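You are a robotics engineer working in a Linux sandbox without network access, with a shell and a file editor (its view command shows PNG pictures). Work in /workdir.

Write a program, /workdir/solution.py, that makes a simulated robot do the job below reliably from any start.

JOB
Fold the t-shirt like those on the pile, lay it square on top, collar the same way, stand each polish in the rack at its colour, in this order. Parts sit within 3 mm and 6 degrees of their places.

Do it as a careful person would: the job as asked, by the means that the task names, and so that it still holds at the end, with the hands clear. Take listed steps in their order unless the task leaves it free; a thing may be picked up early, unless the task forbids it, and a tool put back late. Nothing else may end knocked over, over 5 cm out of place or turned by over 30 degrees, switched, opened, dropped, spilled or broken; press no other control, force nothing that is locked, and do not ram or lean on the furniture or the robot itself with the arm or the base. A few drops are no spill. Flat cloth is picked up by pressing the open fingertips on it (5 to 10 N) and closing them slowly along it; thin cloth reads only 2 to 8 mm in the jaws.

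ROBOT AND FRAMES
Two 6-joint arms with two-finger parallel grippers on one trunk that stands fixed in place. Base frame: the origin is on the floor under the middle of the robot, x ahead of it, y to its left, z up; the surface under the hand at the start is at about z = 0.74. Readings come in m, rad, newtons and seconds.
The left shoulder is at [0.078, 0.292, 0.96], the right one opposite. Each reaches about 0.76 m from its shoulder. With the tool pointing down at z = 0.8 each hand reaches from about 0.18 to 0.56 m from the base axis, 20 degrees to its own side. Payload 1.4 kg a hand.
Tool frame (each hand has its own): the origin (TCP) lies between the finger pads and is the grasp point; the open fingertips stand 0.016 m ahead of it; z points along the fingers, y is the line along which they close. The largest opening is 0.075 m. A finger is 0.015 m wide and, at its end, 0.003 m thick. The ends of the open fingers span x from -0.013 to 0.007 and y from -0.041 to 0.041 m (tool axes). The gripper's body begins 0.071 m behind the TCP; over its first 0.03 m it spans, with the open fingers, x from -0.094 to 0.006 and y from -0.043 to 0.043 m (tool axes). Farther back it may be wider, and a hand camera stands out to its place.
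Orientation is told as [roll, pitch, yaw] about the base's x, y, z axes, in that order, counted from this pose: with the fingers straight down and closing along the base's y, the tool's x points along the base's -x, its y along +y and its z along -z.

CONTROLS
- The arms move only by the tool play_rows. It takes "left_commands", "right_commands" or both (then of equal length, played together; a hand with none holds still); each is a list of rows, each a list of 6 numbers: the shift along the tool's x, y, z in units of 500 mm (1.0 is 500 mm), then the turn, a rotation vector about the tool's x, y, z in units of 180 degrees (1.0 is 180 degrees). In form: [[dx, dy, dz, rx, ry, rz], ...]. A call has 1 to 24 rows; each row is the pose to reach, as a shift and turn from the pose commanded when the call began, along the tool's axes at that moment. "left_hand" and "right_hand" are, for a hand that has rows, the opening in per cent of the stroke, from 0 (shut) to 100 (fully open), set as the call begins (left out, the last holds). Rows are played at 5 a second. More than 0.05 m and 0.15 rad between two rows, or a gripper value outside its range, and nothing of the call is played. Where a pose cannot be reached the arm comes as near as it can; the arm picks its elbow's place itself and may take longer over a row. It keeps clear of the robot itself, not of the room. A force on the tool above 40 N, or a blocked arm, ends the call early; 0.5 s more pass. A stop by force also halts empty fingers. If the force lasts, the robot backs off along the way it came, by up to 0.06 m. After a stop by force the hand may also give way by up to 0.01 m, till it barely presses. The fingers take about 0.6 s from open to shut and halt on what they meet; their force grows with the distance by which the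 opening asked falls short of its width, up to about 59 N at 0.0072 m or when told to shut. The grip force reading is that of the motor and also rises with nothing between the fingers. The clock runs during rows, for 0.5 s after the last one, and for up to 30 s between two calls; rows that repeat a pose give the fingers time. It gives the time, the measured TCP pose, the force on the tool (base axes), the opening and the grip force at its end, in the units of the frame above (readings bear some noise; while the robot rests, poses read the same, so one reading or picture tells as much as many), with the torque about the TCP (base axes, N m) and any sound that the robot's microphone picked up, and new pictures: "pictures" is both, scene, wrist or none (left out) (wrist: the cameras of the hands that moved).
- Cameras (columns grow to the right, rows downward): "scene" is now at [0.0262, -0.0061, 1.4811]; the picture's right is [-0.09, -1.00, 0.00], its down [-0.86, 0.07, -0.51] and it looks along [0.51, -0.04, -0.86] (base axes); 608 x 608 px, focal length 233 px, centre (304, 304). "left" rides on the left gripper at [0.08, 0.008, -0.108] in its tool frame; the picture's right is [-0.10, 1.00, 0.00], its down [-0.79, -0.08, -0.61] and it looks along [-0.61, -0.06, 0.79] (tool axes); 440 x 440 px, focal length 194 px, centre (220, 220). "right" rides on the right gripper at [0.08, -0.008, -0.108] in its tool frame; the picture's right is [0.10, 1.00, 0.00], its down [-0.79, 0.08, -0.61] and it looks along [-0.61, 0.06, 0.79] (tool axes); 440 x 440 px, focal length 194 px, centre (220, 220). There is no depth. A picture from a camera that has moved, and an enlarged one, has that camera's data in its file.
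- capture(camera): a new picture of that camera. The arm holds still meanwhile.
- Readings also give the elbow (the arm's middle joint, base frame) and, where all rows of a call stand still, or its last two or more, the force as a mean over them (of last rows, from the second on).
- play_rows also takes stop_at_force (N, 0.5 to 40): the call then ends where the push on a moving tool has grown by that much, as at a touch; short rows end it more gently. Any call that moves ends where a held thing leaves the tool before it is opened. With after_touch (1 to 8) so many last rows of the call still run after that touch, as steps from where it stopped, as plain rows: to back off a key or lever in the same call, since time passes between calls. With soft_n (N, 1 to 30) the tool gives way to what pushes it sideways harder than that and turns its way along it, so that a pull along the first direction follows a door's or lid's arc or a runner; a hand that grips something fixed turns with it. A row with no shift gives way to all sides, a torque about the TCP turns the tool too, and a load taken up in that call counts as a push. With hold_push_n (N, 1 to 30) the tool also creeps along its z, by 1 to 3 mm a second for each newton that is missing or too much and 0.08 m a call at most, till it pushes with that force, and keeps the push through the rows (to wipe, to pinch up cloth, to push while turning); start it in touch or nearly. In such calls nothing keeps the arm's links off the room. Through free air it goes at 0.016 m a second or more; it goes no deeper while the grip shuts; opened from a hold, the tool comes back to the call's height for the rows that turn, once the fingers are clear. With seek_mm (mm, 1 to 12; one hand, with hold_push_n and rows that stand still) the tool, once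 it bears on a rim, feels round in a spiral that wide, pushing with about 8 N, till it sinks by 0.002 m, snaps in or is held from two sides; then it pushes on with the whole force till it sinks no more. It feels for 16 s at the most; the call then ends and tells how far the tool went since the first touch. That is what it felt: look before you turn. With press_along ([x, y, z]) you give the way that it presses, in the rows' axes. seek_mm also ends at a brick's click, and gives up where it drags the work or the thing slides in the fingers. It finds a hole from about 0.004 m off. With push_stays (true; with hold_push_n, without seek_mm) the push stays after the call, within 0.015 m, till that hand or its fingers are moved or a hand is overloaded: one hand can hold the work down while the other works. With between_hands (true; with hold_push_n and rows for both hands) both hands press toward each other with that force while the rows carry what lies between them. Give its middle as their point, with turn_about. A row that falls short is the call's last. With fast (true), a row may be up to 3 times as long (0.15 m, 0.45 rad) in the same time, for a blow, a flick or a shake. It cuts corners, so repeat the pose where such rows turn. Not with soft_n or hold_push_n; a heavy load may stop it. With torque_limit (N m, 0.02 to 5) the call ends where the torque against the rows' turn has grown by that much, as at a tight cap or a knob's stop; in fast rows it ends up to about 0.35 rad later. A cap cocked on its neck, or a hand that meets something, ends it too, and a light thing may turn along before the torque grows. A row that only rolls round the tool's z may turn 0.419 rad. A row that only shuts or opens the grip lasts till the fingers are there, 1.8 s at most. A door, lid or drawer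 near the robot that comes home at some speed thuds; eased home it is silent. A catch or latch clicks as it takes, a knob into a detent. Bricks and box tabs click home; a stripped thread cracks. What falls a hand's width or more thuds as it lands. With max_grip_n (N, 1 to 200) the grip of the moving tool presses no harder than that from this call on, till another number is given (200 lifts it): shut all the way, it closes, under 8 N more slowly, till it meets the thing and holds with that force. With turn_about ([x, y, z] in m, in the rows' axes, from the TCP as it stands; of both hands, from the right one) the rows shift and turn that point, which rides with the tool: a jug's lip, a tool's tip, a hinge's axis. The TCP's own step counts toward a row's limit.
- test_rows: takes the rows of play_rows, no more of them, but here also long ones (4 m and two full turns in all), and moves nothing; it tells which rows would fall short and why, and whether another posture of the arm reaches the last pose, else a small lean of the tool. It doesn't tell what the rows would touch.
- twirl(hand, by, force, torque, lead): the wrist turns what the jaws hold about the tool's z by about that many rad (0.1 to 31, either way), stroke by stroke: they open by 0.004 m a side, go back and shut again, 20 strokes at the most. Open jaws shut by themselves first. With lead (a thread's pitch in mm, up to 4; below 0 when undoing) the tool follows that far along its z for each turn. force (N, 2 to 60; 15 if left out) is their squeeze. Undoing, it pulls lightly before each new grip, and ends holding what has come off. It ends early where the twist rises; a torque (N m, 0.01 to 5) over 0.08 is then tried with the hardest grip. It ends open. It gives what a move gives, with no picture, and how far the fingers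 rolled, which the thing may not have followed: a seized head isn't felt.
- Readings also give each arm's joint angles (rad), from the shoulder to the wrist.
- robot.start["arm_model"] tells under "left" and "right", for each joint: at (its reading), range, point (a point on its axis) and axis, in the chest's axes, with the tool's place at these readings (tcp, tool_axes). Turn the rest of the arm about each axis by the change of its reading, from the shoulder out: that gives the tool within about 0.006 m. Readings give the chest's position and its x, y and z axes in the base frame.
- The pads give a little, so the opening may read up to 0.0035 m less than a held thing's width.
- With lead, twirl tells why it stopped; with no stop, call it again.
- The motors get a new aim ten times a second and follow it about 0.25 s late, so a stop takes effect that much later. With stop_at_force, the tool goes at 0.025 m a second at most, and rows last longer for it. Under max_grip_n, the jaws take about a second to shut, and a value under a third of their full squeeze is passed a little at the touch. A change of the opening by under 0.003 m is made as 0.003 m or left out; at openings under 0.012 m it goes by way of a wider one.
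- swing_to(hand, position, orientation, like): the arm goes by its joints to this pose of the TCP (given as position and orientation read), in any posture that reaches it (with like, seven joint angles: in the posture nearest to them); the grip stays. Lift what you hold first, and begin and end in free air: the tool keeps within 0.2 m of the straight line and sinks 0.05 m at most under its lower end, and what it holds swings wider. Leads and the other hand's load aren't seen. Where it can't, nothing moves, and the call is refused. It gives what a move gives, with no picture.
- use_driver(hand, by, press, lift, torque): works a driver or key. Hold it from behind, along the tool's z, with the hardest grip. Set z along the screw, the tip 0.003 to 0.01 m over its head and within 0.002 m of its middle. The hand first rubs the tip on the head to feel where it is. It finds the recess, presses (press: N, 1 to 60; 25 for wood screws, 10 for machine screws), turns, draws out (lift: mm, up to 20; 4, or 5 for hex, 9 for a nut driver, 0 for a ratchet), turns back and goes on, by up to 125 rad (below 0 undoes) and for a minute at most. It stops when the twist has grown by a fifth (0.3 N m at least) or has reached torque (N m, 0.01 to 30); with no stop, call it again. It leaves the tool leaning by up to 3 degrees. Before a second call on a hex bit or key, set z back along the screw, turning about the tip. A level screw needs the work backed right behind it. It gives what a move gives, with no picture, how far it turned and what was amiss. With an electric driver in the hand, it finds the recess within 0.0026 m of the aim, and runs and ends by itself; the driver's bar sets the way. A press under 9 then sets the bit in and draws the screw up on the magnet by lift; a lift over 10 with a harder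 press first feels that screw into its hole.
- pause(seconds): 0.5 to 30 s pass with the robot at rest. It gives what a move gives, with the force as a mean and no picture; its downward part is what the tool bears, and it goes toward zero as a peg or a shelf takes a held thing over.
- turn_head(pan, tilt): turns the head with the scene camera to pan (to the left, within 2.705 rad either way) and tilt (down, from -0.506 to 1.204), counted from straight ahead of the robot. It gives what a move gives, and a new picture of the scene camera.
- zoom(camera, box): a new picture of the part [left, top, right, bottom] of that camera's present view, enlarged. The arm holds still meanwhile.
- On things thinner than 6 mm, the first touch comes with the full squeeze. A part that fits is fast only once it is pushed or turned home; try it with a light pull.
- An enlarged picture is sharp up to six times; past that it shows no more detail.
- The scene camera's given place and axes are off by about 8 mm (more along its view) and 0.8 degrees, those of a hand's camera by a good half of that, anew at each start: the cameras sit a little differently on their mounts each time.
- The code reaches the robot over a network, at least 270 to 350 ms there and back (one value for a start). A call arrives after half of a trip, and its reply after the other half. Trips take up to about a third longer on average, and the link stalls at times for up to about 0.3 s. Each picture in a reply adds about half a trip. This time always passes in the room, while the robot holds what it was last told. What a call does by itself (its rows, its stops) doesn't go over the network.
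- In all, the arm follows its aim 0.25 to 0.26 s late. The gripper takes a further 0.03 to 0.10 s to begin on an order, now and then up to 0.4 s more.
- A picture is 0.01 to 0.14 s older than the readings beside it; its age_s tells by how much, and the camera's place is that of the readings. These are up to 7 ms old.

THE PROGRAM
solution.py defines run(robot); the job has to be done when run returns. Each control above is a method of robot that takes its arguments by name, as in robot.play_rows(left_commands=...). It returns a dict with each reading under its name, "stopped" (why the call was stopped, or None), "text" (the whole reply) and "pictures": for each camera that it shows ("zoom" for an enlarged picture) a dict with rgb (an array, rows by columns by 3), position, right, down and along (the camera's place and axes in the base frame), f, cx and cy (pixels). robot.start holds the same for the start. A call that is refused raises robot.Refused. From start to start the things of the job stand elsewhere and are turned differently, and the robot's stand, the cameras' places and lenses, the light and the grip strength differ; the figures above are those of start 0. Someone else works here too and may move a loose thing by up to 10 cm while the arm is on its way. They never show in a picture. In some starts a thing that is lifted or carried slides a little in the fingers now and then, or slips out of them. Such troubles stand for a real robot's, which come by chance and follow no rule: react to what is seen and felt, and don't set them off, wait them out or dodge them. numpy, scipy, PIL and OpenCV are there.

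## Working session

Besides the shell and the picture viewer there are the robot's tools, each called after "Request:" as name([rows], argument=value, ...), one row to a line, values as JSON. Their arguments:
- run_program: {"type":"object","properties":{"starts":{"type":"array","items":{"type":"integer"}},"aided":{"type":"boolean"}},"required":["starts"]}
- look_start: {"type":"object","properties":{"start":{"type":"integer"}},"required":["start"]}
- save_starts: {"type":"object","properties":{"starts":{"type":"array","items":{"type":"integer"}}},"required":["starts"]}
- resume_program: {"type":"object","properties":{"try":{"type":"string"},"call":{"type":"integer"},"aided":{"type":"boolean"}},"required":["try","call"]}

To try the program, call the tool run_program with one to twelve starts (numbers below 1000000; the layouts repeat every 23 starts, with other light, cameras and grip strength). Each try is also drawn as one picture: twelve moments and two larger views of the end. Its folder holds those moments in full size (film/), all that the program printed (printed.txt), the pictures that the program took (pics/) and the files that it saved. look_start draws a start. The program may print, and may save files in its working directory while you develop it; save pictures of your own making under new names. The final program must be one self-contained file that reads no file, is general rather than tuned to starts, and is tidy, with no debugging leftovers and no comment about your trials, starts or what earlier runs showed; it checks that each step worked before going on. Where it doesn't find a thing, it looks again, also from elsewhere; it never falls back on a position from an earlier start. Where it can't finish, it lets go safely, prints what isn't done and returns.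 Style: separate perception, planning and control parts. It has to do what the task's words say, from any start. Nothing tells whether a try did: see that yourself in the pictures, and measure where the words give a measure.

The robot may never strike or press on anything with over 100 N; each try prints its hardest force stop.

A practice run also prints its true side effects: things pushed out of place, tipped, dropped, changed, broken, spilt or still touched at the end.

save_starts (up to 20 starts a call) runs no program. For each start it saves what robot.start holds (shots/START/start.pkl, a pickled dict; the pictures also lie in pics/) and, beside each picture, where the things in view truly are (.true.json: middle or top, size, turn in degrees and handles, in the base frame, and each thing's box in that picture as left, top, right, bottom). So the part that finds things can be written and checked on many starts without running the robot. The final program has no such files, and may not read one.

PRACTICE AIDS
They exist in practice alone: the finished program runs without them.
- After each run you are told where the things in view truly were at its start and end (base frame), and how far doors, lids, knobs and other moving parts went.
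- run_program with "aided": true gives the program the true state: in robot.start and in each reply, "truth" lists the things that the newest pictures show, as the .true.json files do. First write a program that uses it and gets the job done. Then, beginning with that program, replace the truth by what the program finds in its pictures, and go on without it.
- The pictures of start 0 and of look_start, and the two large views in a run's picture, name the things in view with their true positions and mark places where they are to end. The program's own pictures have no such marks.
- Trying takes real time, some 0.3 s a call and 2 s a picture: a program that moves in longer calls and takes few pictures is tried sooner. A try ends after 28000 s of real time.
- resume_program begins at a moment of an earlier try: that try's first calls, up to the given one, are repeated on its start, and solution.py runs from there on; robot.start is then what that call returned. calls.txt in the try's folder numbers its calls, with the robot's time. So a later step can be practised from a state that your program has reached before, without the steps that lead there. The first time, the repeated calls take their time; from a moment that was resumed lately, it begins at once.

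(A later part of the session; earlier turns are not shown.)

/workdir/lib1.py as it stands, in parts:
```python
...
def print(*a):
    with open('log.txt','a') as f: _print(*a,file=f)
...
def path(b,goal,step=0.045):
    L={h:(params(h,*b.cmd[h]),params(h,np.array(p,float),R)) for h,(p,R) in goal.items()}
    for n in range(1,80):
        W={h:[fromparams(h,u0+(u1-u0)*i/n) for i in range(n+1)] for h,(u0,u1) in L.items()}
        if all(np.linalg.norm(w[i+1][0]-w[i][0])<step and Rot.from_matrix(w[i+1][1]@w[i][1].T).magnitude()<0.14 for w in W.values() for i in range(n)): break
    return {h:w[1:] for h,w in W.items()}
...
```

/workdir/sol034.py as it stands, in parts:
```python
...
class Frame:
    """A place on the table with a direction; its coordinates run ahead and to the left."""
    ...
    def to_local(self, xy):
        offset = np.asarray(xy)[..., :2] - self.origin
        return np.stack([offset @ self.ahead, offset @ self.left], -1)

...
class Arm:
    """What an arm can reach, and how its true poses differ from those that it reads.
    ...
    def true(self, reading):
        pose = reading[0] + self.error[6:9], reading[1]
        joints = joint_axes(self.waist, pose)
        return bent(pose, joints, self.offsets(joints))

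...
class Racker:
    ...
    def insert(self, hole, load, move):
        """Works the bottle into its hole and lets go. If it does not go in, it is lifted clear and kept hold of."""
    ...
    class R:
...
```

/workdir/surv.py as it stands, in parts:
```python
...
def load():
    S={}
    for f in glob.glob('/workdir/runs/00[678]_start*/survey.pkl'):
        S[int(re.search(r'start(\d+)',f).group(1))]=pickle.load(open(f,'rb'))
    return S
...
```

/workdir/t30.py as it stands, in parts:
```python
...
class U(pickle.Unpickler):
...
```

```bash
cd /workdir; cat > t43.py <<'EOF'
import sys,glob,numpy as np,os,re
os.chdir('/tmp'); sys.path.insert(0,'/workdir'); import solution as S
from t30 import U
from scipy.spatial.transform import Rotation as R
def P(rec,k,h):
    tag,aim,err,rep=rec[k]; A=S.Arm(h,err[h]); ax=R.from_euler('xyz',rep[h+'_orientation']).as_matrix()@S.TOOL_DOWN
    return A.true((np.array(rep[h+'_position'])+S.TIP*ax[:,2],ax))
rows=[]
for d in sorted(glob.glob('/workdir/runs/03[14]_start*')):
    r=U(open(d+'/record.pkl','rb')).load(); rec=r['record']; h='left'
    idx=[i for i,x in enumerate(rec) if x[0].startswith('pinch') and len(x[1])==2 and x[3]['left_finger_gap']>0.06 and x[3]['right_finger_gap']>0.06]
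    i=idx[0]; rep=rec[i][3]; p,ax=P(rec,i,h); p0,a0=P(rec,i-1,h); aim0=S.Arm(h,rec[i][2][h]).true(rec[i-1][1][h])
    js=[k for k in range(i+1,len(rec)) if h in rec[k][1] and rec[k][0].startswith('pinch')][:3]; rp=rec[js[-1]][3]; p2,a2=P(rec,js[-1],h)
    y=ax[:,1]; lay=(rp[h+'_finger_gap']-0.00003*(58-rp[h+'_finger_force']))/0.0016
    tq=np.array(rep[h+'_wrist_torque'])@np.cross(y,S.UP)
    rows.append((lay,f"{d[14:17]}/{d[23:]:3s} layers {lay:.1f} hover {1000*(p0-aim0[0])@y:5.1f} land {1000*(p-aim0[0])@y:5.1f} slide {1000*(p2-p)@y:5.1f} z {1000*(p[2]-0.74):4.1f} lvl {np.degrees(np.arcsin(ax[2,1])):4.1f} end {np.degrees(np.arcsin(a2[2,1])):4.1f} Fz {rep[h+'_ft_force'][2]:4.1f} Fy {np.array(rep[h+'_ft_force'])@y:4.1f} tq {tq:5.2f} gap1 {1000*rec[js[0]][3][h+'_finger_gap']:.1f} grip {rp[h+'_finger_force']:.0f} R {rp['right_finger_force']:.0f} q4 {np.degrees(rec[i][2][h][3]):.1f} q5 {np.degrees(rec[i][2][h][4]):.1f}"))
for _,l in sorted(rows): print(l)
EOF
python3 t43.py; grep -n -i "stop\|TEXT" runs/034_start19/log.txt | cut -c1-260 | head
```

```text
034/18  layers 1.7 hover   0.9 land  -4.9 slide  11.7 z -0.2 lvl -0.8 end  1.6 Fz  7.4 Fy -0.7 tq  0.31 gap1 3.6 grip 55 R 36 q4 -1.7 q5 0.4
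031/14  layers 2.1 hover   2.4 land  -3.3 slide  11.9 z  2.5 lvl -0.4 end  2.1 Fz  7.6 Fy -2.1 tq  0.21 gap1 5.7 grip 59 R 48 q4 1.3 q5 1.0
034/5   layers 2.2 hover   2.4 land  -5.1 slide   9.0 z  0.1 lvl -1.2 end  0.7 Fz  6.2 Fy -1.2 tq  0.13 gap1 5.0 grip 50 R 28 q4 2.8 q5 -2.3
031/10  layers 3.0 hover   2.2 land  -3.1 slide  13.9 z  0.8 lvl -0.6 end  2.5 Fz  9.1 Fy  2.9 tq  0.43 gap1 8.2 grip 48 R 18 q4 1.2 q5 -1.5
034/13  layers 3.0 hover   2.4 land  -3.0 slide  14.6 z  2.9 lvl -0.8 end  2.2 Fz  7.8 Fy -3.0 tq  0.31 gap1 7.5 grip 56 R 35 q4 -0.3 q5 -0.8
034/19  layers 3.3 hover   1.9 land  -4.3 slide   7.8 z  1.7 lvl -0.9 end  0.7 Fz  7.2 Fy  0.5 tq  0.15 gap1 9.2 grip 42 R 34 q4 1.4 q5 -0.9
031/21  layers 3.3 hover   1.0 land  -1.9 slide   7.6 z  5.8 lvl -0.5 end  1.0 Fz  7.8 Fy -3.3 tq  0.20 gap1 5.6 grip 47 R 24 q4 1.9 q5 1.6
031/0   layers 3.4 hover   0.2 land  -2.8 slide  10.0 z  3.4 lvl -0.8 end  1.3 Fz  6.4 Fy -3.1 tq  0.29 gap1 6.0 grip 38 R 36 q4 -4.6 q5 -1.7
034/2   layers 3.4 hover   2.1 land  -4.1 slide   7.4 z  1.4 lvl -0.9 end  0.5 Fz  8.1 Fy  0.6 tq  0.28 gap1 8.8 grip 44 R 24 q4 -2.9 q5 -0.4
031/17  layers 3.5 hover   1.6 land  -2.6 slide  10.6 z  4.4 lvl -0.4 end  1.7 Fz  6.9 Fy -2.4 tq  0.23 gap1 9.6 grip 40 R 27 q4 3.2 q5 -1.7
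031/4   layers 3.6 hover   2.1 land  -5.5 slide   7.7 z -1.4 lvl -1.3 end  0.2 Fz  7.5 Fy -1.3 tq  0.23 gap1 9.5 grip 40 R 37 q4 0.6 q5 -0.9
031/9   layers 3.6 hover   2.0 land  -1.9 slide   9.8 z  3.1 lvl -0.9 end  1.3 Fz  9.0 Fy -2.7 tq  0.24 gap1 9.2 grip 44 R 27 q4 -0.4 q5 0.1
034/3   layers 3.6 hover   2.2 land  -1.3 slide  12.6 z  4.6 lvl -0.2 end  2.3 Fz  8.5 Fy  1.0 tq  0.37 gap1 5.8 grip 59 R 26 q4 -1.4 q5 -0.5
034/16  layers 3.6 hover   0.7 land  -3.9 slide   6.0 z  3.3 lvl -0.6 end  0.6 Fz  7.3 Fy -0.7 tq  0.21 gap1 11.2 grip 26 R 40 q4 1.3 q5 2.2
031/5   layers 3.7 hover   1.4 land  -4.4 slide   4.1 z  0.5 lvl -1.1 end -0.1 Fz  4.2 Fy -1.9 tq  0.09 gap1 9.3 grip 39 R 35 q4 2.7 q5 -2.3
031/1   layers 3.8 hover   1.7 land  -2.6 slide   9.2 z  3.4 lvl -0.6 end  1.3 Fz  8.2 Fy  0.2 tq  0.34 gap1 9.4 grip 45 R 6 q4 -1.9 q5 2.0
034/15  layers 4.1 hover   2.4 land  -3.6 slide   4.9 z  1.9 lvl -0.8 end  0.1 Fz  8.9 Fy -1.2 tq  0.10 gap1 8.0 grip 11 R 28 q4 2.5 q5 -3.0
031/8   layers 4.1 hover   2.0 land  -4.5 slide   5.7 z  2.2 lvl -0.8 end  0.5 Fz  8.3 Fy -2.8 tq  0.23 gap1 12.1 grip 27 R 27 q4 1.9 q5 0.8
034/22  layers 4.2 hover   2.3 land  -1.0 slide   1.8 z  5.5 lvl -0.1 end  0.6 Fz  8.8 Fy  0.1 tq -0.14 gap1 11.7 grip 40 R 28 q4 4.6 q5 -0.1
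034/20  layers 4.4 hover   1.5 land  -1.4 slide   9.8 z  3.6 lvl -0.4 end  1.7 Fz  8.5 Fy  0.2 tq  0.25 gap1 8.6 grip 6 R 37 q4 1.7 q5 2.8
031/11  layers 4.5 hover   0.8 land  -2.4 slide   4.8 z  3.2 lvl -0.4 end  0.5 Fz  5.5 Fy -2.6 tq  0.21 gap1 10.7 grip 36 R 11 q4 0.5 q5 -0.6
031/7   layers 4.5 hover   1.6 land  -0.7 slide   1.5 z  4.4 lvl -0.2 end -0.0 Fz  7.6 Fy  1.8 tq  0.04 gap1 8.8 grip 6 R 29 q4 -0.2 q5 -1.3
034/12  layers 4.5 hover   1.3 land  -1.3 slide   4.2 z  5.4 lvl -0.4 end  0.5 Fz  9.7 Fy -0.6 tq  0.31 gap1 8.8 grip 7 R 31 q4 -2.0 q5 -0.5
034/6   layers 4.7 hover   2.2 land  -0.7 slide   5.3 z  7.0 lvl -0.1 end  1.1 Fz 10.1 Fy  0.0 tq  0.04 gap1 9.0 grip 10 R 47 q4 3.1 q5 -0.1
```

```bash
cd /workdir; head -5 runs/034_start19/calls.txt | cut -c1-200; grep -n -i "stop\|force\|block" runs/034_start19/calls.txt | cut -c1-250 | head -5; cat > t44.py <<'EOF'
import sys,numpy as np
from t30 import U
r=U(open('runs/034_start19/record.pkl','rb')).load()
for i,(tag,aim,err,rep) in enumerate(r['record']):
    F=max(np.linalg.norm(rep[h+'_ft_force']) for h in('left','right'))
    if rep['stopped'] or F>18: print(i,tag,rep['clock'],rep['stopped'],np.round(rep['left_ft_force']),np.round(rep['right_ft_force']))
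print([k for k in rep])
EOF
python3 t44.py; awk '/^REACHED/{printf "%s/%s ", $2,$3}' runs/034_start19/log.txt; echo;  awk '/^REACHED/{printf "%s/%s ", $2,$3}' runs/034_start13/log.txt; echo; awk '/^REACHED/{printf "%s/%s ", $2,$3}' runs/034_start16/log.txt
```

```text
1 4.9 s play_rows
2 6.3 s turn_head
3 6.8 s zoom
4 11.6 s play_rows
5 12.6 s play_rows
['stopped', 'clock', 'left_position', 'left_orientation', 'left_ft_force', 'left_wrist_torque', 'left_finger_gap', 'left_finger_force', 'left_joint angles', 'left_elbow', 'right_position', 'right_orientation', 'right_ft_force', 'right_wrist_torque', 'right_finger_gap', 'right_finger_force', 'right_joint angles', 'right_elbow', "left joints allow a turn about the tool's z of", 'chest position', 'chest axes', 'head pan, tilt', 'stops so far', 'truth', 'pictures']
6/6 6/6 6/6 6/6 6/6 1/6 4/4 
6/6 6/6 10/10 4/4 3/8 6/6 9/9 6/6 6/6 1/1 
6/6 5/5 12/12 10/10 3/3 12/12 
```

```bash
cd /workdir; cat >> t44.py <<'EOF'
last=None
for i,(tag,aim,err,rep) in enumerate(r['record']):
    if rep['stops so far']!=last: print(i,tag,rep['clock'],rep['stops so far']); last=rep['stops so far']
EOF
python3 t44.py | tail -3; grep -n pause runs/034_start19/calls.txt; grep -B16 -A4 "^REACHED 1 6" runs/034_start19/log.txt | grep -v truth | cut -c1-200; grep -B12 -A1 "^REACHED 3 8" runs/034_start13/log.txt | grep -v truth | cut -c1-200; grep "^PILE\|^PLAN" runs/034_start13/log.txt | cut -c1-170
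```

```text
['stopped', 'clock', 'left_position', 'left_orientation', 'left_ft_force', 'left_wrist_torque', 'left_finger_gap', 'left_finger_force', 'left_joint angles', 'left_elbow', 'right_position', 'right_orientation', 'right_ft_force', 'right_wrist_torque', 'right_finger_gap', 'right_finger_force', 'right_joint angles', 'right_elbow', "left joints allow a turn about the tool's z of", 'chest position', 'chest axes', 'head pan, tilt', 'stops so far', 'truth', 'pictures']
142:142 339.6 s pause
 322.8 push:1563 r3 p [ 0.375 -0.329  0.755] err [-3 -3  0] rot [0 1 0] F [ 6  1 -4] gap 0.0 41 
REACHED 6 6
 324.9 go:1287 r6 p [ 0.376 -0.328  0.868] err [-1 -2 -2] rot [0 0 0] F [-3 -3 -2] gap 0.0 42 
 327.7 go:1287 r10 p [ 0.419 -0.421  0.935] err [0 0 1] rot [0 0 1] F [-4  1 -1] gap 0.0 42 
 328.7 view_pile:1541 r1 p [ 0.419 -0.421  0.935] err [1 0 1] rot [0 0 1] F [-2  1 -1] gap 0.0 42 
   rel {'c': [1, 5, 12], 'corners': [[-110, 103, 25], [-101, -99, 13], [112, 114, 7], [117, -106, 14]], 'neck': [122, -14, -5], 'top': 40, 'open': 0.29}
PILE F(0.4179,-0.4663,27.3) expected F(0.4184,-0.4619,30.1) 0.9959263205528259
PLAN 0.251 0.291 0.408 9 270.0 1 0.028 [ 0.4448 -0.5426 10.4042]
 333.6 go:1287 r17 p [ 0.375 -0.339  0.769] err [1 0 1] rot [0 0 0] F [0 0 4] gap 0.0 42 
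 335.1 push:1559 r3 p [ 0.374 -0.339  0.752] err [1 0 2] rot [0 0 0] F [ 0 -1  1] gap 0.0 42 
 336.3 shove:1318 r2 p [ 0.387 -0.366  0.75 ] err [-2  2  1] rot [0 0 0] F [ 0  2 -1] gap 0.0 42 
SHORT [ 2.2 -2.1 -3.9] 3.0
 339.6 shove:1318 r3 p [ 0.405 -0.381  0.75 ] err [-16  21   3] rot [1 2 4] F [1 0 0] gap 0.0 42 
 341.0 push:1563 r3 p [ 0.385 -0.35   0.752] err [-1 -1 -3] rot [0 0 0] F [ 0 -1  0] gap 0.0 42 
REACHED 1 6
 343.0 go:1287 r6 p [ 0.385 -0.349  0.866] err [-1  0 -4] rot [0 0 0] F [ 0 -1 -2] gap 0.0 41 
 346.1 go:1287 r11 p [ 0.424 -0.435  0.935] err [-1  1  1] rot [0 0 0] F [-5  1 -2] gap 0.0 41 
 347.1 view_pile:1541 r1 p [ 0.424 -0.435  0.935] err [0 1 1] rot [ 0 -1  0] F [-3  2 -1] gap 0.0 42 
   rel {'c': [-2, 5, 13], 'corners': [[-101, 110, 23], [-98, -93, 2], [108, -106, 6], [115, 101, 24]], 'neck': [120, -4, -2], 'top': 47, 'open': 0.28}
PILE F(0.4376,-0.3039,74.7) expected F(0.4345,-0.3053,68.3) 0.9993124008178711
PLAN inf 0.503 0.627 9 180.0 6 0.037 [ 0.3942 -0.3912 40.15  ]
 493.2 go:1287 r14 p [ 0.518 -0.165  0.77 ] err [1 1 5] rot [0 0 0] F [-7 -4  2] gap 0.0 44 
 494.6 push:1559 r3 p [ 0.517 -0.165  0.751] err [1 1 3] rot [0 0 0] F [-3 -2  2] gap 0.0 45 
 495.8 shove:1318 r2 p [ 0.506 -0.196  0.745] err [-2  2 -3] rot [0 0 0] F [ 5  4 -1] gap 0.0 44 
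SHORT [ 2.  -2.1  2.3] 0.3
 497.9 shove:1318 r6 p [ 0.527 -0.242  0.756] err [ 7 10  7] rot [ 1 -2  1] F [7 4 1] gap 0.0 44 
SHORT [ -7.2 -10.   -9.1] 1.7
 499.2 push:1563 r2 p [ 0.535 -0.222  0.756] err [-1  1  1] rot [1 0 0] F [-10  -4   0] gap 0.0 45 
REACHED 3 8
 501.2 go:1287 r6 p [ 0.534 -0.223  0.865] err [-1  0 -5] rot [0 1 0] F [7 3 1] gap 0.0 45 
PILE F(0.4360,-0.4866,4.3) expected F(0.4330,-0.4878,3.7) 0.9826808571815491
PLAN inf 0.56 0.659 9 87.0 -10 -0.055 [ 0.429  -0.4267 36.0585]
PILE F(0.4221,-0.4277,35.1) expected F(0.4290,-0.4267,36.1) 0.9826624393463135
PLAN inf 0.447 0.549 9 180.0 -5 -0.027 [ 0.3718 -0.4744 60.8708]
PILE F(0.3791,-0.4821,61.4) expected F(0.3718,-0.4744,60.9) 0.9826033115386963
PLAN 0.287 0.346 0.449 9 -3.0 9 -0.032 [ 0.4085 -0.3488 82.7199]
PILE F(0.4245,-0.3521,83.8) expected F(0.4085,-0.3488,82.7) 0.9826666712760925
PLAN inf 0.762 0.664 9 -3.0 5 0.022 [ 0.4345 -0.3053 68.2823]
PILE F(0.4376,-0.3039,74.7) expected F(0.4345,-0.3053,68.3) 0.9993124008178711
PLAN inf 0.503 0.627 9 180.0 6 0.037 [ 0.3942 -0.3912 40.15  ]
PILE F(0.4311,-0.3344,62.5) expected F(0.4276,-0.3396,61.7) 0.9993457198143005
PLAN inf 0.474 0.583 9 180.0 5 0.035 [ 0.3941 -0.3908 40.2896]
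PILE F(0.3981,-0.3801,40.5) expected F(0.3941,-0.3908,40.3) 0.9989953637123108
PLAN 0.232 0.336 0.45 9 270.0 -3 0.03 [ 0.4361 -0.4867  4.3155]
PILE F(0.4451,-0.4860,-3.0) expected F(0.4361,-0.4867,4.3) 0.9964779019355774
PLAN inf 0.401 0.537 9 87.0 3 0.04 [  0.4631  -0.4264 -30.7848]
PILE F(0.4672,-0.4224,-31.7) expected F(0.4631,-0.4264,-30.8) 0.9935314655303955
PLAN 0.233 0.343 0.476 9 270.0 -8 -0.04 [ 0.4405 -0.4879  3.3716]
PILE F(0.4482,-0.4791,-0.6) expected F(0.4405,-0.4879,3.4) 0.9839479923248291
PLAN 0.249 0.383 0.55 9 270.0 -13 -0.04 [ 0.4466 -0.4868  3.4893]
PILE F(0.4478,-0.4800,-0.6) expected F(0.4466,-0.4868,3.5) 0.9845934510231018Traceback (most recent call last):
  File "/workdir/t44.py", line 10, in <module>
    if rep['stops so far']!=last: print(i,tag,rep['clock'],rep['stops so far']); last=rep['stops so far']
       ~~~^^^^^^^^^^^^^^^^
KeyError: 'stops so far'
```

```bash
cd /workdir; cat > t45.py <<'EOF'
import sys,glob,numpy as np,os
os.chdir('/tmp'); sys.path.insert(0,'/workdir'); import solution as S
from t30 import U
from scipy.spatial.transform import Rotation as R
np.set_printoptions(precision=3)
for d in sorted(glob.glob('/workdir/runs/03[14]_start*')):
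    rec=U(open(d+'/record.pkl','rb')).load()['record']; last=None; push=None; loaded=False
    for tag,aim,err,rep in rec:
        if tag.startswith('lay_down') and last is not None: loaded=True
        if 'push' in rep: push=rep['push']
        sl=sorted([t for t in rep.get('truth',[]) if t['name'].startswith('folded')],key=lambda t:t['centre'][2])
        if tag.startswith('view_pile') and len(sl)==2:
            low=S.Frame(sl[0]['centre'],sl[0]['yaw']+90); now=np.r_[1000*low.to_local(sl[1]['centre']),sl[1]['yaw']-sl[0]['yaw']]
            if last is not None and push is not None and np.hypot(*(now-last)[:2])>3.5:
                poses,op,row,plan=push; ax=poses[0][1]; n=row[2]+plan[4]; F=S.Frame((0,0),n)
                print(d[14:17],d[23:],'L' if loaded else '-','shear',np.round(now-last),'side',plan[4],'slant',plan[5],'off',plan[6],'open',op,'n',len(poses),'z-axis',np.round(np.degrees(np.arcsin(F.to_local(ax[:,2])))),'x',np.round(F.to_local(ax[:,0]),1),'tip',round(1000*(poses[0][0][2]-.74)))
            last=now; push=None
    print('   ',d[14:17],d[23:],'end',np.round(last)) if np.hypot(*last[:2])>8 else None
EOF
python3 t45.py
```

```text
031 0 - shear [ 6. 11.  3.] side 87.0 slant -12 off -0.019 open 0.0 n 9 z-axis [ -4. -44.] x [ 1. -0.] tip 8
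031 0 - shear [-4. 10. -1.] side -3.0 slant -5 off -0.019 open 0.075 n 6 z-axis [4. 0.] x [1. 0.] tip 6
031 0 L shear [ -0. -12.  -2.] side 180.0 slant 10 off 0.02 open 0.075 n 7 z-axis [11.  0.] x [1. 0.] tip 7
031 0 L shear [-4.  1.  0.] side 270.0 slant -11 off 0.047 open 0.0 n 9 z-axis [30. -0.] x [-0. -1.] tip 6
031 0 L shear [-2. -4.  0.] side 270.0 slant -8 off 0.03 open 0.075 n 9 z-axis [11.  0.] x [ 1. -0.] tip 7
031 1 - shear [5. 2. 0.] side 87.0 slant -4 off -0.04 open 0.0 n 8 z-axis [  0. -44.] x [1. 0.] tip 7
031 1 - shear [-4.  6.  0.] side -3.0 slant -5 off -0.032 open 0.075 n 7 z-axis [ 4. -0.] x [ 1. -0.] tip 6
031 1 L shear [-1. -6. -2.] side 180.0 slant 8 off 0.02 open 0.075 n 9 z-axis [11. -0.] x [ 1. -0.] tip 7
031 1 L shear [-6. -5. -2.] side 270.0 slant 2 off 0.052 open 0.0 n 7 z-axis [23.  0.] x [-0. -1.] tip 6
031 1 L shear [2. 8. 0.] side 270.0 slant 6 off 0.03 open 0.075 n 7 z-axis [11.  0.] x [ 1. -0.] tip 7
031 10 - shear [ 1. 20.  7.] side 87.0 slant -8 off -0.051 open 0.0 n 7 z-axis [  4. -28.] x [1. 0.] tip 7
031 10 - shear [ 4. -3.  0.] side 87.0 slant -7 off -0.046 open 0.0 n 8 z-axis [  3. -44.] x [1. 0.] tip 8
031 10 - shear [-4.  6.  0.] side -3.0 slant -5 off -0.029 open 0.075 n 4 z-axis [4. 0.] x [1. 0.] tip 6
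031 10 L shear [ 0. -6. -3.] side 180.0 slant 3 off 0.02 open 0.075 n 8 z-axis [11.  0.] x [ 1. -0.] tip 7
031 10 L shear [-7. -7. -3.] side 270.0 slant -4 off 0.06 open 0.0 n 10 z-axis [30.  0.] x [-0. -1.] tip 6
031 11 - shear [ 3. 13.  3.] side 87.0 slant -5 off -0.032 open 0.0 n 11 z-axis [ -9. -43.] x [ 1.  -0.1] tip 8
031 11 - shear [-3.  5. -1.] side 87.0 slant -10 off -0.017 open 0.0 n 11 z-axis [-19. -19.] x [ 0.9 -0.1] tip 8
031 11 L shear [-0. -8. -1.] side 180.0 slant 5 off 0.02 open 0.075 n 12 z-axis [11. -0.] x [ 1. -0.] tip 7
031 11 L shear [-2. -4. -2.] side 270.0 slant 0 off 0.007 open 0.0 n 7 z-axis [30. -9.] x [-0. -1.] tip 8
031 14 - shear [-3. 12.  1.] side 87.0 slant -10 off -0.024 open 0.0 n 11 z-axis [-11. -35.] x [ 1.  -0.1] tip 8
031 14 L shear [  2. -11.  -1.] side -3.0 slant 11 off 0.022 open 0.075 n 7 z-axis [11.  0.] x [ 1. -0.] tip 7
031 17 - shear [ 2. 10.  2.] side 87.0 slant -5 off -0.033 open 0.0 n 9 z-axis [ -4. -44.] x [ 1. -0.] tip 8
031 17 - shear [-3. 10.  0.] side -3.0 slant -4 off -0.025 open 0.075 n 6 z-axis [ 4. -0.] x [ 1. -0.] tip 6
031 17 L shear [ -0. -12.  -1.] side 180.0 slant 9 off 0.02 open 0.075 n 6 z-axis [11. -0.] x [ 1. -0.] tip 7
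031 21 - shear [0. 4. 1.] side 87.0 slant -4 off -0.025 open 0.075 n 8 z-axis [0. 0.] x [ 1. -0.] tip 5
031 21 - shear [ 1. -4. -1.] side -3.0 slant -10 off -0.032 open 0.075 n 10 z-axis [4. 0.] x [1. 0.] tip 6
031 21 - shear [-9. 11.  0.] side 180.0 slant -4 off -0.027 open 0.075 n 4 z-axis [ 4. -0.] x [ 1. -0.] tip 6
031 21 L shear [-0. -8. -3.] side 180.0 slant 11 off 0.02 open 0.075 n 13 z-axis [4. 0.] x [ 1. -0.] tip 6
031 4 - shear [4. 2. 0.] side 87.0 slant -3 off -0.037 open 0.0 n 9 z-axis [ -5. -36.] x [ 1. -0.] tip 7
031 4 - shear [-4.  8. -1.] side -3.0 slant -5 off -0.029 open 0.075 n 7 z-axis [4. 0.] x [ 1. -0.] tip 6
031 4 L shear [ -2. -10.  -2.] side 180.0 slant 12 off 0.02 open 0.075 n 7 z-axis [11.  0.] x [1. 0.] tip 7
031 4 L shear [-6. -5.  0.] side 270.0 slant -5 off 0.044 open 0.0 n 10 z-axis [30.  9.] x [ 0. -1.] tip 8
031 4 L shear [3. 6. 0.] side 270.0 slant -1 off 0.03 open 0.075 n 10 z-axis [11.  0.] x [ 1. -0.] tip 7
031 5 - shear [-3.  9.  2.] side 87.0 slant -7 off -0.04 open 0.0 n 11 z-axis [  0. -28.] x [ 1. -0.] tip 6
031 5 - shear [-2.  6.  0.] side -3.0 slant -2 off -0.023 open 0.075 n 4 z-axis [ 4. -0.] x [ 1. -0.] tip 6
031 5 L shear [  3. -10.   0.] side -3.0 slant 9 off 0.022 open 0.075 n 7 z-axis [11.  0.] x [1. 0.] tip 7
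031 5 L shear [-5. -3.  0.] side 270.0 slant -12 off 0.059 open 0.0 n 9 z-axis [27. 25.] x [ 0.1 -0.9] tip 9
031 5 L shear [ 3.  7. -1.] side 270.0 slant -5 off 0.04 open 0.0 n 9 z-axis [11. 10.] x [ 1. -0.] tip 7
031 5 L shear [ 2. -7. -1.] side 270.0 slant 4 off 0.01 open 0.075 n 9 z-axis [11.  0.] x [1. 0.] tip 7
031 7 - shear [ 4. 12.  1.] side 87.0 slant -1 off -0.025 open 0.0 n 9 z-axis [-12. -27.] x [ 1. -0.] tip 8
031 7 - shear [-5.  7.  0.] side -3.0 slant -2 off -0.028 open 0.075 n 11 z-axis [ 4. -0.] x [ 1. -0.] tip 6
031 7 L shear [ 3. -8.  0.] side 180.0 slant 9 off 0.02 open 0.075 n 11 z-axis [11. -0.] x [ 1. -0.] tip 7
031 7 L shear [-5. -6. -1.] side 270.0 slant -11 off 0.044 open 0.0 n 9 z-axis [30. -9.] x [-0. -1.] tip 8
031 8 - shear [ 1. 14.  1.] side 87.0 slant -2 off -0.032 open 0.0 n 8 z-axis [ -9. -43.] x [ 1.  -0.1] tip 8
031 8 - shear [ 2. -4.  0.] side 87.0 slant -2 off -0.04 open 0.0 n 7 z-axis [ -4. -44.] x [ 1. -0.] tip 8
031 8 - shear [-5. 11. -1.] side -3.0 slant -6 off -0.017 open 0.075 n 9 z-axis [4. 0.] x [ 1. -0.] tip 6
031 8 L shear [-1. -9. -1.] side 180.0 slant 8 off 0.02 open 0.075 n 9 z-axis [11.  0.] x [ 1. -0.] tip 7
031 8 L shear [-5. -4. -1.] side 270.0 slant -4 off 0.033 open 0.0 n 9 z-axis [30.  0.] x [-0. -1.] tip 6
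031 9 - shear [-4.  3.  2.] side 87.0 slant 0 off -0.046 open 0.0 n 8 z-axis [ -4. -44.] x [ 1. -0.] tip 8
031 9 - shear [5. 8. 1.] side 87.0 slant -5 off -0.038 open 0.0 n 8 z-axis [-16. -34.] x [ 1.  -0.1] tip 9
031 9 - shear [-3.  8.  0.] side 87.0 slant -7 off -0.033 open 0.0 n 8 z-axis [-19. -19.] x [ 0.9 -0.1] tip 8
031 9 L shear [  3. -10.   0.] side -3.0 slant 5 off 0.022 open 0.075 n 9 z-axis [11. -0.] x [ 1. -0.] tip 7
031 9 L shear [-6. -5. -4.] side 270.0 slant -5 off 0.04 open 0.0 n 9 z-axis [27. 25.] x [ 0.1 -0.9] tip 9
031 9 L shear [ 1. -6.  0.] side 270.0 slant 10 off -0.002 open 0.0 n 9 z-axis [11. 10.] x [ 1. -0.] tip 7
034 12 - shear [-0.  6.  2.] side 87.0 slant -3 off -0.04 open 0.0 n 7 z-axis [  3. -36.] x [1. 0.] tip 7
034 12 - shear [-4.  5. -1.] side -3.0 slant -4 off -0.032 open 0.075 n 9 z-axis [ 4. -0.] x [ 1. -0.] tip 6
034 12 L shear [-1. -7. -2.] side 180.0 slant 3 off 0.02 open 0.075 n 11 z-axis [11.  0.] x [1. 0.] tip 7
034 13 - shear [1. 5. 1.] side 87.0 slant -10 off -0.055 open 0.0 n 7 z-axis [ -0. -28.] x [1. 0.] tip 6
034 13 - shear [-4. -3.  1.] side 180.0 slant -5 off -0.027 open 0.075 n 7 z-axis [0. 0.] x [ 1. -0.] tip 5
034 13 - shear [-3. 11. -1.] side -3.0 slant 9 off -0.032 open 0.075 n 11 z-axis [4. 0.] x [ 1. -0.] tip 6
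034 13 L shear [ 2. -4. -1.] side -3.0 slant 5 off 0.022 open 0.075 n 5 z-axis [11.  0.] x [1. 0.] tip 7
034 13 L shear [-5. -9. -3.] side 180.0 slant 6 off 0.037 open 0.0 n 9 z-axis [11. 10.] x [ 1. -0.] tip 7
034 13 L shear [-6.  3. -3.] side 180.0 slant 5 off 0.035 open 0.0 n 7 z-axis [10. 20.] x [ 1. -0.] tip 8
034 13 L shear [-2.  3.  1.] side 270.0 slant -8 off -0.04 open 0.075 n 7 z-axis [11.  0.] x [1. 0.] tip 7
    034 13 end [-13.  -0.  -1.]
034 15 - shear [-3. -7.  1.] side 87.0 slant -6 off -0.054 open 0.0 n 8 z-axis [  4. -20.] x [1. 0.] tip 7
034 15 - shear [-5.  6.  1.] side -3.0 slant 8 off -0.032 open 0.075 n 14 z-axis [ 4. -0.] x [ 1. -0.] tip 6
034 15 L shear [ 3. -7. -1.] side 180.0 slant 5 off 0.02 open 0.075 n 9 z-axis [11.  0.] x [1. 0.] tip 7
034 15 L shear [ 0.  4. -1.] side 270.0 slant 9 off 0.03 open 0.075 n 9 z-axis [11.  0.] x [ 1. -0.] tip 7
034 16 - shear [-2. -8.  1.] side 87.0 slant -8 off -0.055 open 0.0 n 7 z-axis [  4. -20.] x [1. 0.] tip 7
034 16 - shear [-2.  4.  1.] side 180.0 slant -3 off -0.027 open 0.075 n 6 z-axis [0. 0.] x [1. 0.] tip 5
034 16 - shear [-3.  9.  0.] side -3.0 slant 7 off -0.032 open 0.075 n 13 z-axis [4. 0.] x [ 1. -0.] tip 6
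034 16 L shear [-6. -7. -6.] side 180.0 slant 8 off 0.05 open 0.0 n 11 z-axis [11. 10.] x [ 1. -0.] tip 7
034 16 L shear [-3.  7.  1.] side 270.0 slant 1 off 0.03 open 0.075 n 13 z-axis [11.  0.] x [ 1. -0.] tip 7
    034 16 end [-15.   7.   0.]
034 18 - shear [3. 7. 0.] side 87.0 slant -4 off -0.04 open 0.0 n 7 z-axis [  3. -36.] x [1. 0.] tip 7
034 18 - shear [-3.  3.  0.] side -3.0 slant -6 off -0.032 open 0.075 n 8 z-axis [ 4. -0.] x [ 1. -0.] tip 6
034 18 L shear [-4. -4. -3.] side 180.0 slant 9 off 0.02 open 0.075 n 9 z-axis [11. -0.] x [ 1. -0.] tip 7
034 19 - shear [ 5. 16.  2.] side 87.0 slant -2 off -0.04 open 0.0 n 7 z-axis [ -4. -44.] x [ 1. -0.] tip 8
034 19 - shear [ 2. -3. -1.] side 87.0 slant -4 off -0.026 open 0.0 n 7 z-axis [ -0. -44.] x [ 1. -0.] tip 7
034 19 - shear [-4.  2.  0.] side -3.0 slant -5 off -0.032 open 0.075 n 7 z-axis [ 4. -0.] x [ 1. -0.] tip 6
034 19 L shear [-4. -2. -4.] side 180.0 slant 6 off 0.02 open 0.075 n 7 z-axis [11.  0.] x [1. 0.] tip 7
034 19 L shear [-4. -7.  0.] side 270.0 slant -1 off 0.028 open 0.075 n 5 z-axis [11.  0.] x [ 1. -0.] tip 7
    034 19 end [-7. -3.  0.]
034 2 - shear [4. 1. 0.] side 87.0 slant -3 off -0.04 open 0.0 n 7 z-axis [  0. -44.] x [ 1. -0.] tip 7
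034 2 - shear [-4.  8.  0.] side -3.0 slant -5 off -0.032 open 0.075 n 7 z-axis [4. 0.] x [ 1. -0.] tip 6
034 2 L shear [-1. -9. -3.] side 180.0 slant 9 off 0.02 open 0.075 n 9 z-axis [11.  0.] x [1. 0.] tip 7
034 2 L shear [-4. -5.  0.] side 270.0 slant -3 off 0.047 open 0.0 n 7 z-axis [30.  0.] x [-0. -1.] tip 6
034 2 L shear [3. 8. 0.] side 270.0 slant -1 off 0.03 open 0.075 n 7 z-axis [11.  0.] x [1. 0.] tip 7
034 20 - shear [7. 5. 3.] side 87.0 slant -4 off -0.041 open 0.0 n 11 z-axis [  4. -28.] x [1. 0.] tip 7
034 20 - shear [-3.  2.  0.] side -3.0 slant -5 off -0.032 open 0.075 n 9 z-axis [ 4. -0.] x [ 1. -0.] tip 6
034 20 L shear [-5. -5. -4.] side 180.0 slant 7 off 0.02 open 0.075 n 10 z-axis [11.  0.] x [1. 0.] tip 7
034 22 - shear [-4.  7. -1.] side -3.0 slant -4 off -0.032 open 0.075 n 6 z-axis [4. 0.] x [1. 0.] tip 6
034 22 L shear [-1. -9. -1.] side 180.0 slant 10 off 0.02 open 0.075 n 7 z-axis [11.  0.] x [1. 0.] tip 7
034 22 L shear [2. 7. 0.] side 270.0 slant -5 off 0.03 open 0.075 n 8 z-axis [11.  0.] x [1. 0.] tip 7
034 3 - shear [ 4. -3.  0.] side 87.0 slant -2 off -0.038 open 0.0 n 8 z-axis [  3. -44.] x [1. 0.] tip 8
034 3 - shear [-4.  8. -1.] side -3.0 slant -5 off -0.031 open 0.075 n 7 z-axis [ 4. -0.] x [ 1. -0.] tip 6
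034 3 L shear [-2. -9. -2.] side 180.0 slant 7 off 0.02 open 0.075 n 8 z-axis [11.  0.] x [1. 0.] tip 7
034 3 L shear [-4. -1.  0.] side 270.0 slant -4 off 0.039 open 0.0 n 9 z-axis [30.  0.] x [-0. -1.] tip 6
034 3 L shear [1. 9. 1.] side 270.0 slant -6 off 0.03 open 0.075 n 9 z-axis [11.  0.] x [1. 0.] tip 7
    034 3 end [-3.  9.  2.]
034 5 - shear [-2. 10.  2.] side 87.0 slant -7 off -0.04 open 0.0 n 11 z-axis [  0. -28.] x [1. 0.] tip 6
034 5 - shear [-1.  6.  0.] side -3.0 slant -3 off -0.021 open 0.075 n 5 z-axis [4. 0.] x [1. 0.] tip 6
034 5 L shear [ 1. -9.  0.] side -3.0 slant 8 off 0.022 open 0.075 n 7 z-axis [11.  0.] x [ 1. -0.] tip 7
034 5 L shear [-5. -2.  0.] side 270.0 slant -12 off 0.058 open 0.0 n 9 z-axis [27. 25.] x [ 0.1 -0.9] tip 9
034 5 L shear [1. 5. 0.] side 270.0 slant -5 off 0.04 open 0.0 n 9 z-axis [11. 10.] x [ 1. -0.] tip 7
034 5 L shear [ 2. -6. -1.] side 270.0 slant 6 off 0.006 open 0.075 n 9 z-axis [11.  0.] x [ 1. -0.] tip 7
034 6 - shear [-3. -4.  2.] side 87.0 slant -5 off -0.052 open 0.0 n 8 z-axis [  4. -20.] x [1. 0.] tip 7
034 6 - shear [5. 4. 0.] side 87.0 slant -5 off -0.042 open 0.0 n 8 z-axis [  3. -36.] x [1. 0.] tip 7
034 6 - shear [-4.  5.  0.] side -3.0 slant -5 off -0.032 open 0.075 n 8 z-axis [4. 0.] x [1. 0.] tip 6
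034 6 L shear [-3. -7. -4.] side 180.0 slant 3 off 0.02 open 0.075 n 10 z-axis [11. -0.] x [ 1. -0.] tip 7
034 6 L shear [-6. -5.  0.] side 270.0 slant 1 off 0.048 open 0.0 n 7 z-axis [30.  0.] x [-0. -1.] tip 6
034 6 L shear [4. 7. 0.] side 270.0 slant 0 off 0.03 open 0.075 n 7 z-axis [11.  0.] x [ 1. -0.] tip 7
```

```bash
cd /workdir; wc -l src/*.py; cat mk.sh; cat x10.py; cat src/dbg.py
```

```text
   252 src/a_geometry.py
   299 src/b_perception.py
   248 src/b_polish.py
   284 src/c_planning.py
   104 src/c_polish.py
   217 src/d_control.py
    86 src/dbg.py
   216 src/e_job.py
   188 src/e_polish.py
    27 src/e_run.py
  1921 total
#!/bin/bash
cd /workdir; (cat src/[a-e]_*.py; python3 keys.py; cat src/dbg.py "$@") > solution.py; python3 -m py_compile solution.py; date
_run = run
def run(robot):
    LIMIT[0] = 900
    V = variant(robot, [2, 3, 6, 12, 13, 15, 16, 18, 19, 20, 22, 5]); SideFold.SKEW = [0, 5, 10][V % 3]; log('V', V, SideFold.SKEW)
    try: _run(robot)
    except BaseException: log(traceback.format_exc()); print(traceback.format_exc()[-300:])
    dump()


# ---------------------------------------------------------------- debugging wrapper (never in the final file)
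import pickle, sys, traceback, time
np.set_printoptions(precision=4, suppress=True, linewidth=200)
def log(*a):
    with open('log.txt', 'a') as f: print(*a, file=f)
Frame.__repr__ = lambda s: f'F({s.origin[0]:.4f},{s.origin[1]:.4f},{s.angle:.1f})'
RECORD = []; LIMIT = [1e9]
_play = Arms.play
def play(s, poses, opening=None, **o):
    if s.reply['clock'] > LIMIT[0]: raise KeyboardInterrupt
    done = _play(s, poses, opening, **o); r = s.reply
    f = sys._getframe(1)
    while f.f_code.co_name in ('follow', 'travel', 'stay', 'press', 'park', 'look', 'settle'): f = f.f_back
    tag = f'{f.f_code.co_name}:{f.f_lineno}'
    for h in poses:
        p, R = s.reading(h); cp, cR = poses[h][-1]
        log(f"{r['clock']:6.1f} {tag} {h[0]}{len(poses[h])} p", np.round(s.pose(h)[0], 3), 'err', np.round(1000 * (p - cp)).astype(int), 'rot', np.round(np.degrees(turn_between(cR, R))).astype(int),
            'F', np.round(r[h + '_ft_force']).astype(int), 'gap', round(1000 * r[h + '_finger_gap'], 1), round(r[h + '_finger_force']), r['stopped'] or '')
    std = ('clock', 'left_', 'right_', 'chest', 'head pan', 'left joints allow', 'right joints allow', 'truth', 'pictures', 'stops so far')
    extra = [l for l in r['text'].split('\n') if not l.startswith(std)]
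    if extra: log('    TEXT', extra)
    if o.get('pictures'):
        for t in r.get('truth', []):
            if t['name'].startswith('folded') and f.f_code.co_name not in ('take', 'sight', 'stand'): log('   truth', t['centre'], t['yaw'] + 90)
        if f.f_code.co_name in ('view_pile', 'pat', 'edges'): log('   rel', rel(r.get('truth', [])))
    RECORD.append((tag, {h: poses[h][-1] for h in poses}, {h: s.models[h].error for h in HANDS}, {k: v for k, v in r.items() if k not in ('text',)}))
    return done
Arms.play = play
LOOKS = []
_look = Head.look
def look(s, *a):
    z = s.robot.zoom
    class R:
        def zoom(self, **k):
            r = z(**k); self.r = r; return r
    real, s.robot = s.robot, R()
    try: p = _look(s, *a)
    finally: rr, s.robot = s.robot, real
    LOOKS.append((sys._getframe(1).f_code.co_name, rr.r['pictures']['zoom'], s.colour, s.error, rr.r.get('truth', []), rr.r.get('clock')))
    for t in rr.r.get('truth', []):
        if t['name'].startswith('folded'): log('   truth', t['centre'], t['yaw'] + 90)
    return p
Head.look = look
SHOTS = []
def plain(p): return dict(rgb=np.clip(p.rgb * 150, 0, 255).round().astype(np.uint8), position=p.position, right=p.axes[0], down=p.axes[1], along=p.axes[2], f=p.focal, cx=p.centre[0] + 0.5, cy=p.centre[1] + 0.5)
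def keep(tag, job, picture, **more):
    SHOTS.append(dict(tag=tag, picture=plain(picture), hand=job.arms.pose('left'), clock=job.arms.reply['clock'], **{k: plain(v) if isinstance(v, Picture) else v for k, v in more.items()}))
def calibrate_left(arms, f):
    target = Target(f.find_shirt(), f.shirt); hand = 'left'; shots = []
    for place, heading, tilt, towards in CALIBRATION_VIEWS[hand]:
        arms.travel({hand: arms.models[hand].nearest(place, attitude(heading, tilt * unit(towards)))})
        arms.stay([hand], pictures="wrist"); shots.append((arms.reading(hand), arms.reply["pictures"][hand]))
    colour = table_colour(shots[0][1])
    arms.models[hand], agreement = calibrated(hand, [(reading, Picture(data, colour)) for reading, data in shots], target); arms.colours[hand] = colour
def dump(**more):
    pickle.dump(dict(shots=SHOTS, record=RECORD, looks=LOOKS, **more), open('record.pkl', 'wb'))
def snap(picture, name, frame, z, reach):
    g = frame.to_base(np.stack(np.mgrid[reach:-reach:400j, reach:-reach:400j], -1))
    im = np.clip(np.nan_to_num(picture.colours(at_height(g, z))) * [230, 200, 160], 0, 255).astype(np.uint8).copy()
    for a in (-1, 1):
        for b in (-1, 1): cv2.circle(im, (int(200 - b * 0.1075 / reach * 200), int(200 - a * 0.122 / reach * 200)), 2, (255, 0, 0), -1)
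    cv2.imwrite(name + '.png', im[..., ::-1])
def variant(robot, starts):
    for i, s in enumerate(starts):
        if abs(robot.start['left_position'][0] - KEYS[s][0]) + abs(robot.start['left_position'][1] - KEYS[s][1]) < 0.002: return i
    return 0
def test(arms, way):
    r = arms.robot.test_rows(**{h + '_commands': arms.rows(h, way[h]) for h in way})
    return [l for l in r['text'].split('\n') if not l.startswith(('clock', 'left_', 'right_', 'chest', 'head pan', 'truth', 'pictures'))]
def rel(tr):
    sl = sorted([t for t in tr if t['name'].startswith('folded')], key=lambda t: t['centre'][2]); sh = [t for t in tr if t['name'] == 'green t-shirt']
    if not sl or not sh or sh[0]['centre'][2] < 0.76: return ''
    top = Frame(sl[-1]['centre'], sl[-1]['yaw'] + 90); sh = sh[0]
    f = lambda p: np.round(1000 * np.r_[top.to_local(p), p[2] - 0.782]).astype(int).tolist()
    return dict(c=f(sh['centre']), corners=sorted(f(p) for p in sh['corners']), neck=f(sh['neck']) if 'neck' in sh else None, top=round(1000 * (sh['top_z'] - 0.782)), open=sh['lies_open'])
def pat(f, fold):
    f.arms.stay(['right'], pictures='wrist')
    poses = fold.over_pile(0.075, 0.02)
    f.arms.follow(by_hand([fold.over_pile(0.075, h) for h in (0.11, 0.07)]), opening=0.04)
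    f.arms.follow({h: [p] + [f.arms.models[h].pressing(p, -3 * UP)] * 3 for h, p in poses.items()}, 0.015)
    f.arms.follow(by_hand([fold.over_pile(0.075, h) for h in (0.03, 0.05, 0.08, 0.12)]), 0.025)
def edges(f):
    for i, (a, l) in enumerate(((0.11, 0.1), (-0.125, -0.105))):
        picture = f.view_pile(f.pile.point(a, l)); keep('edge', f, picture, pile=f.pile.row, truth=f.arms.reply.get('truth')); snap(picture, f'e_edge{i}', f.pile, 0.79, 0.2)
```

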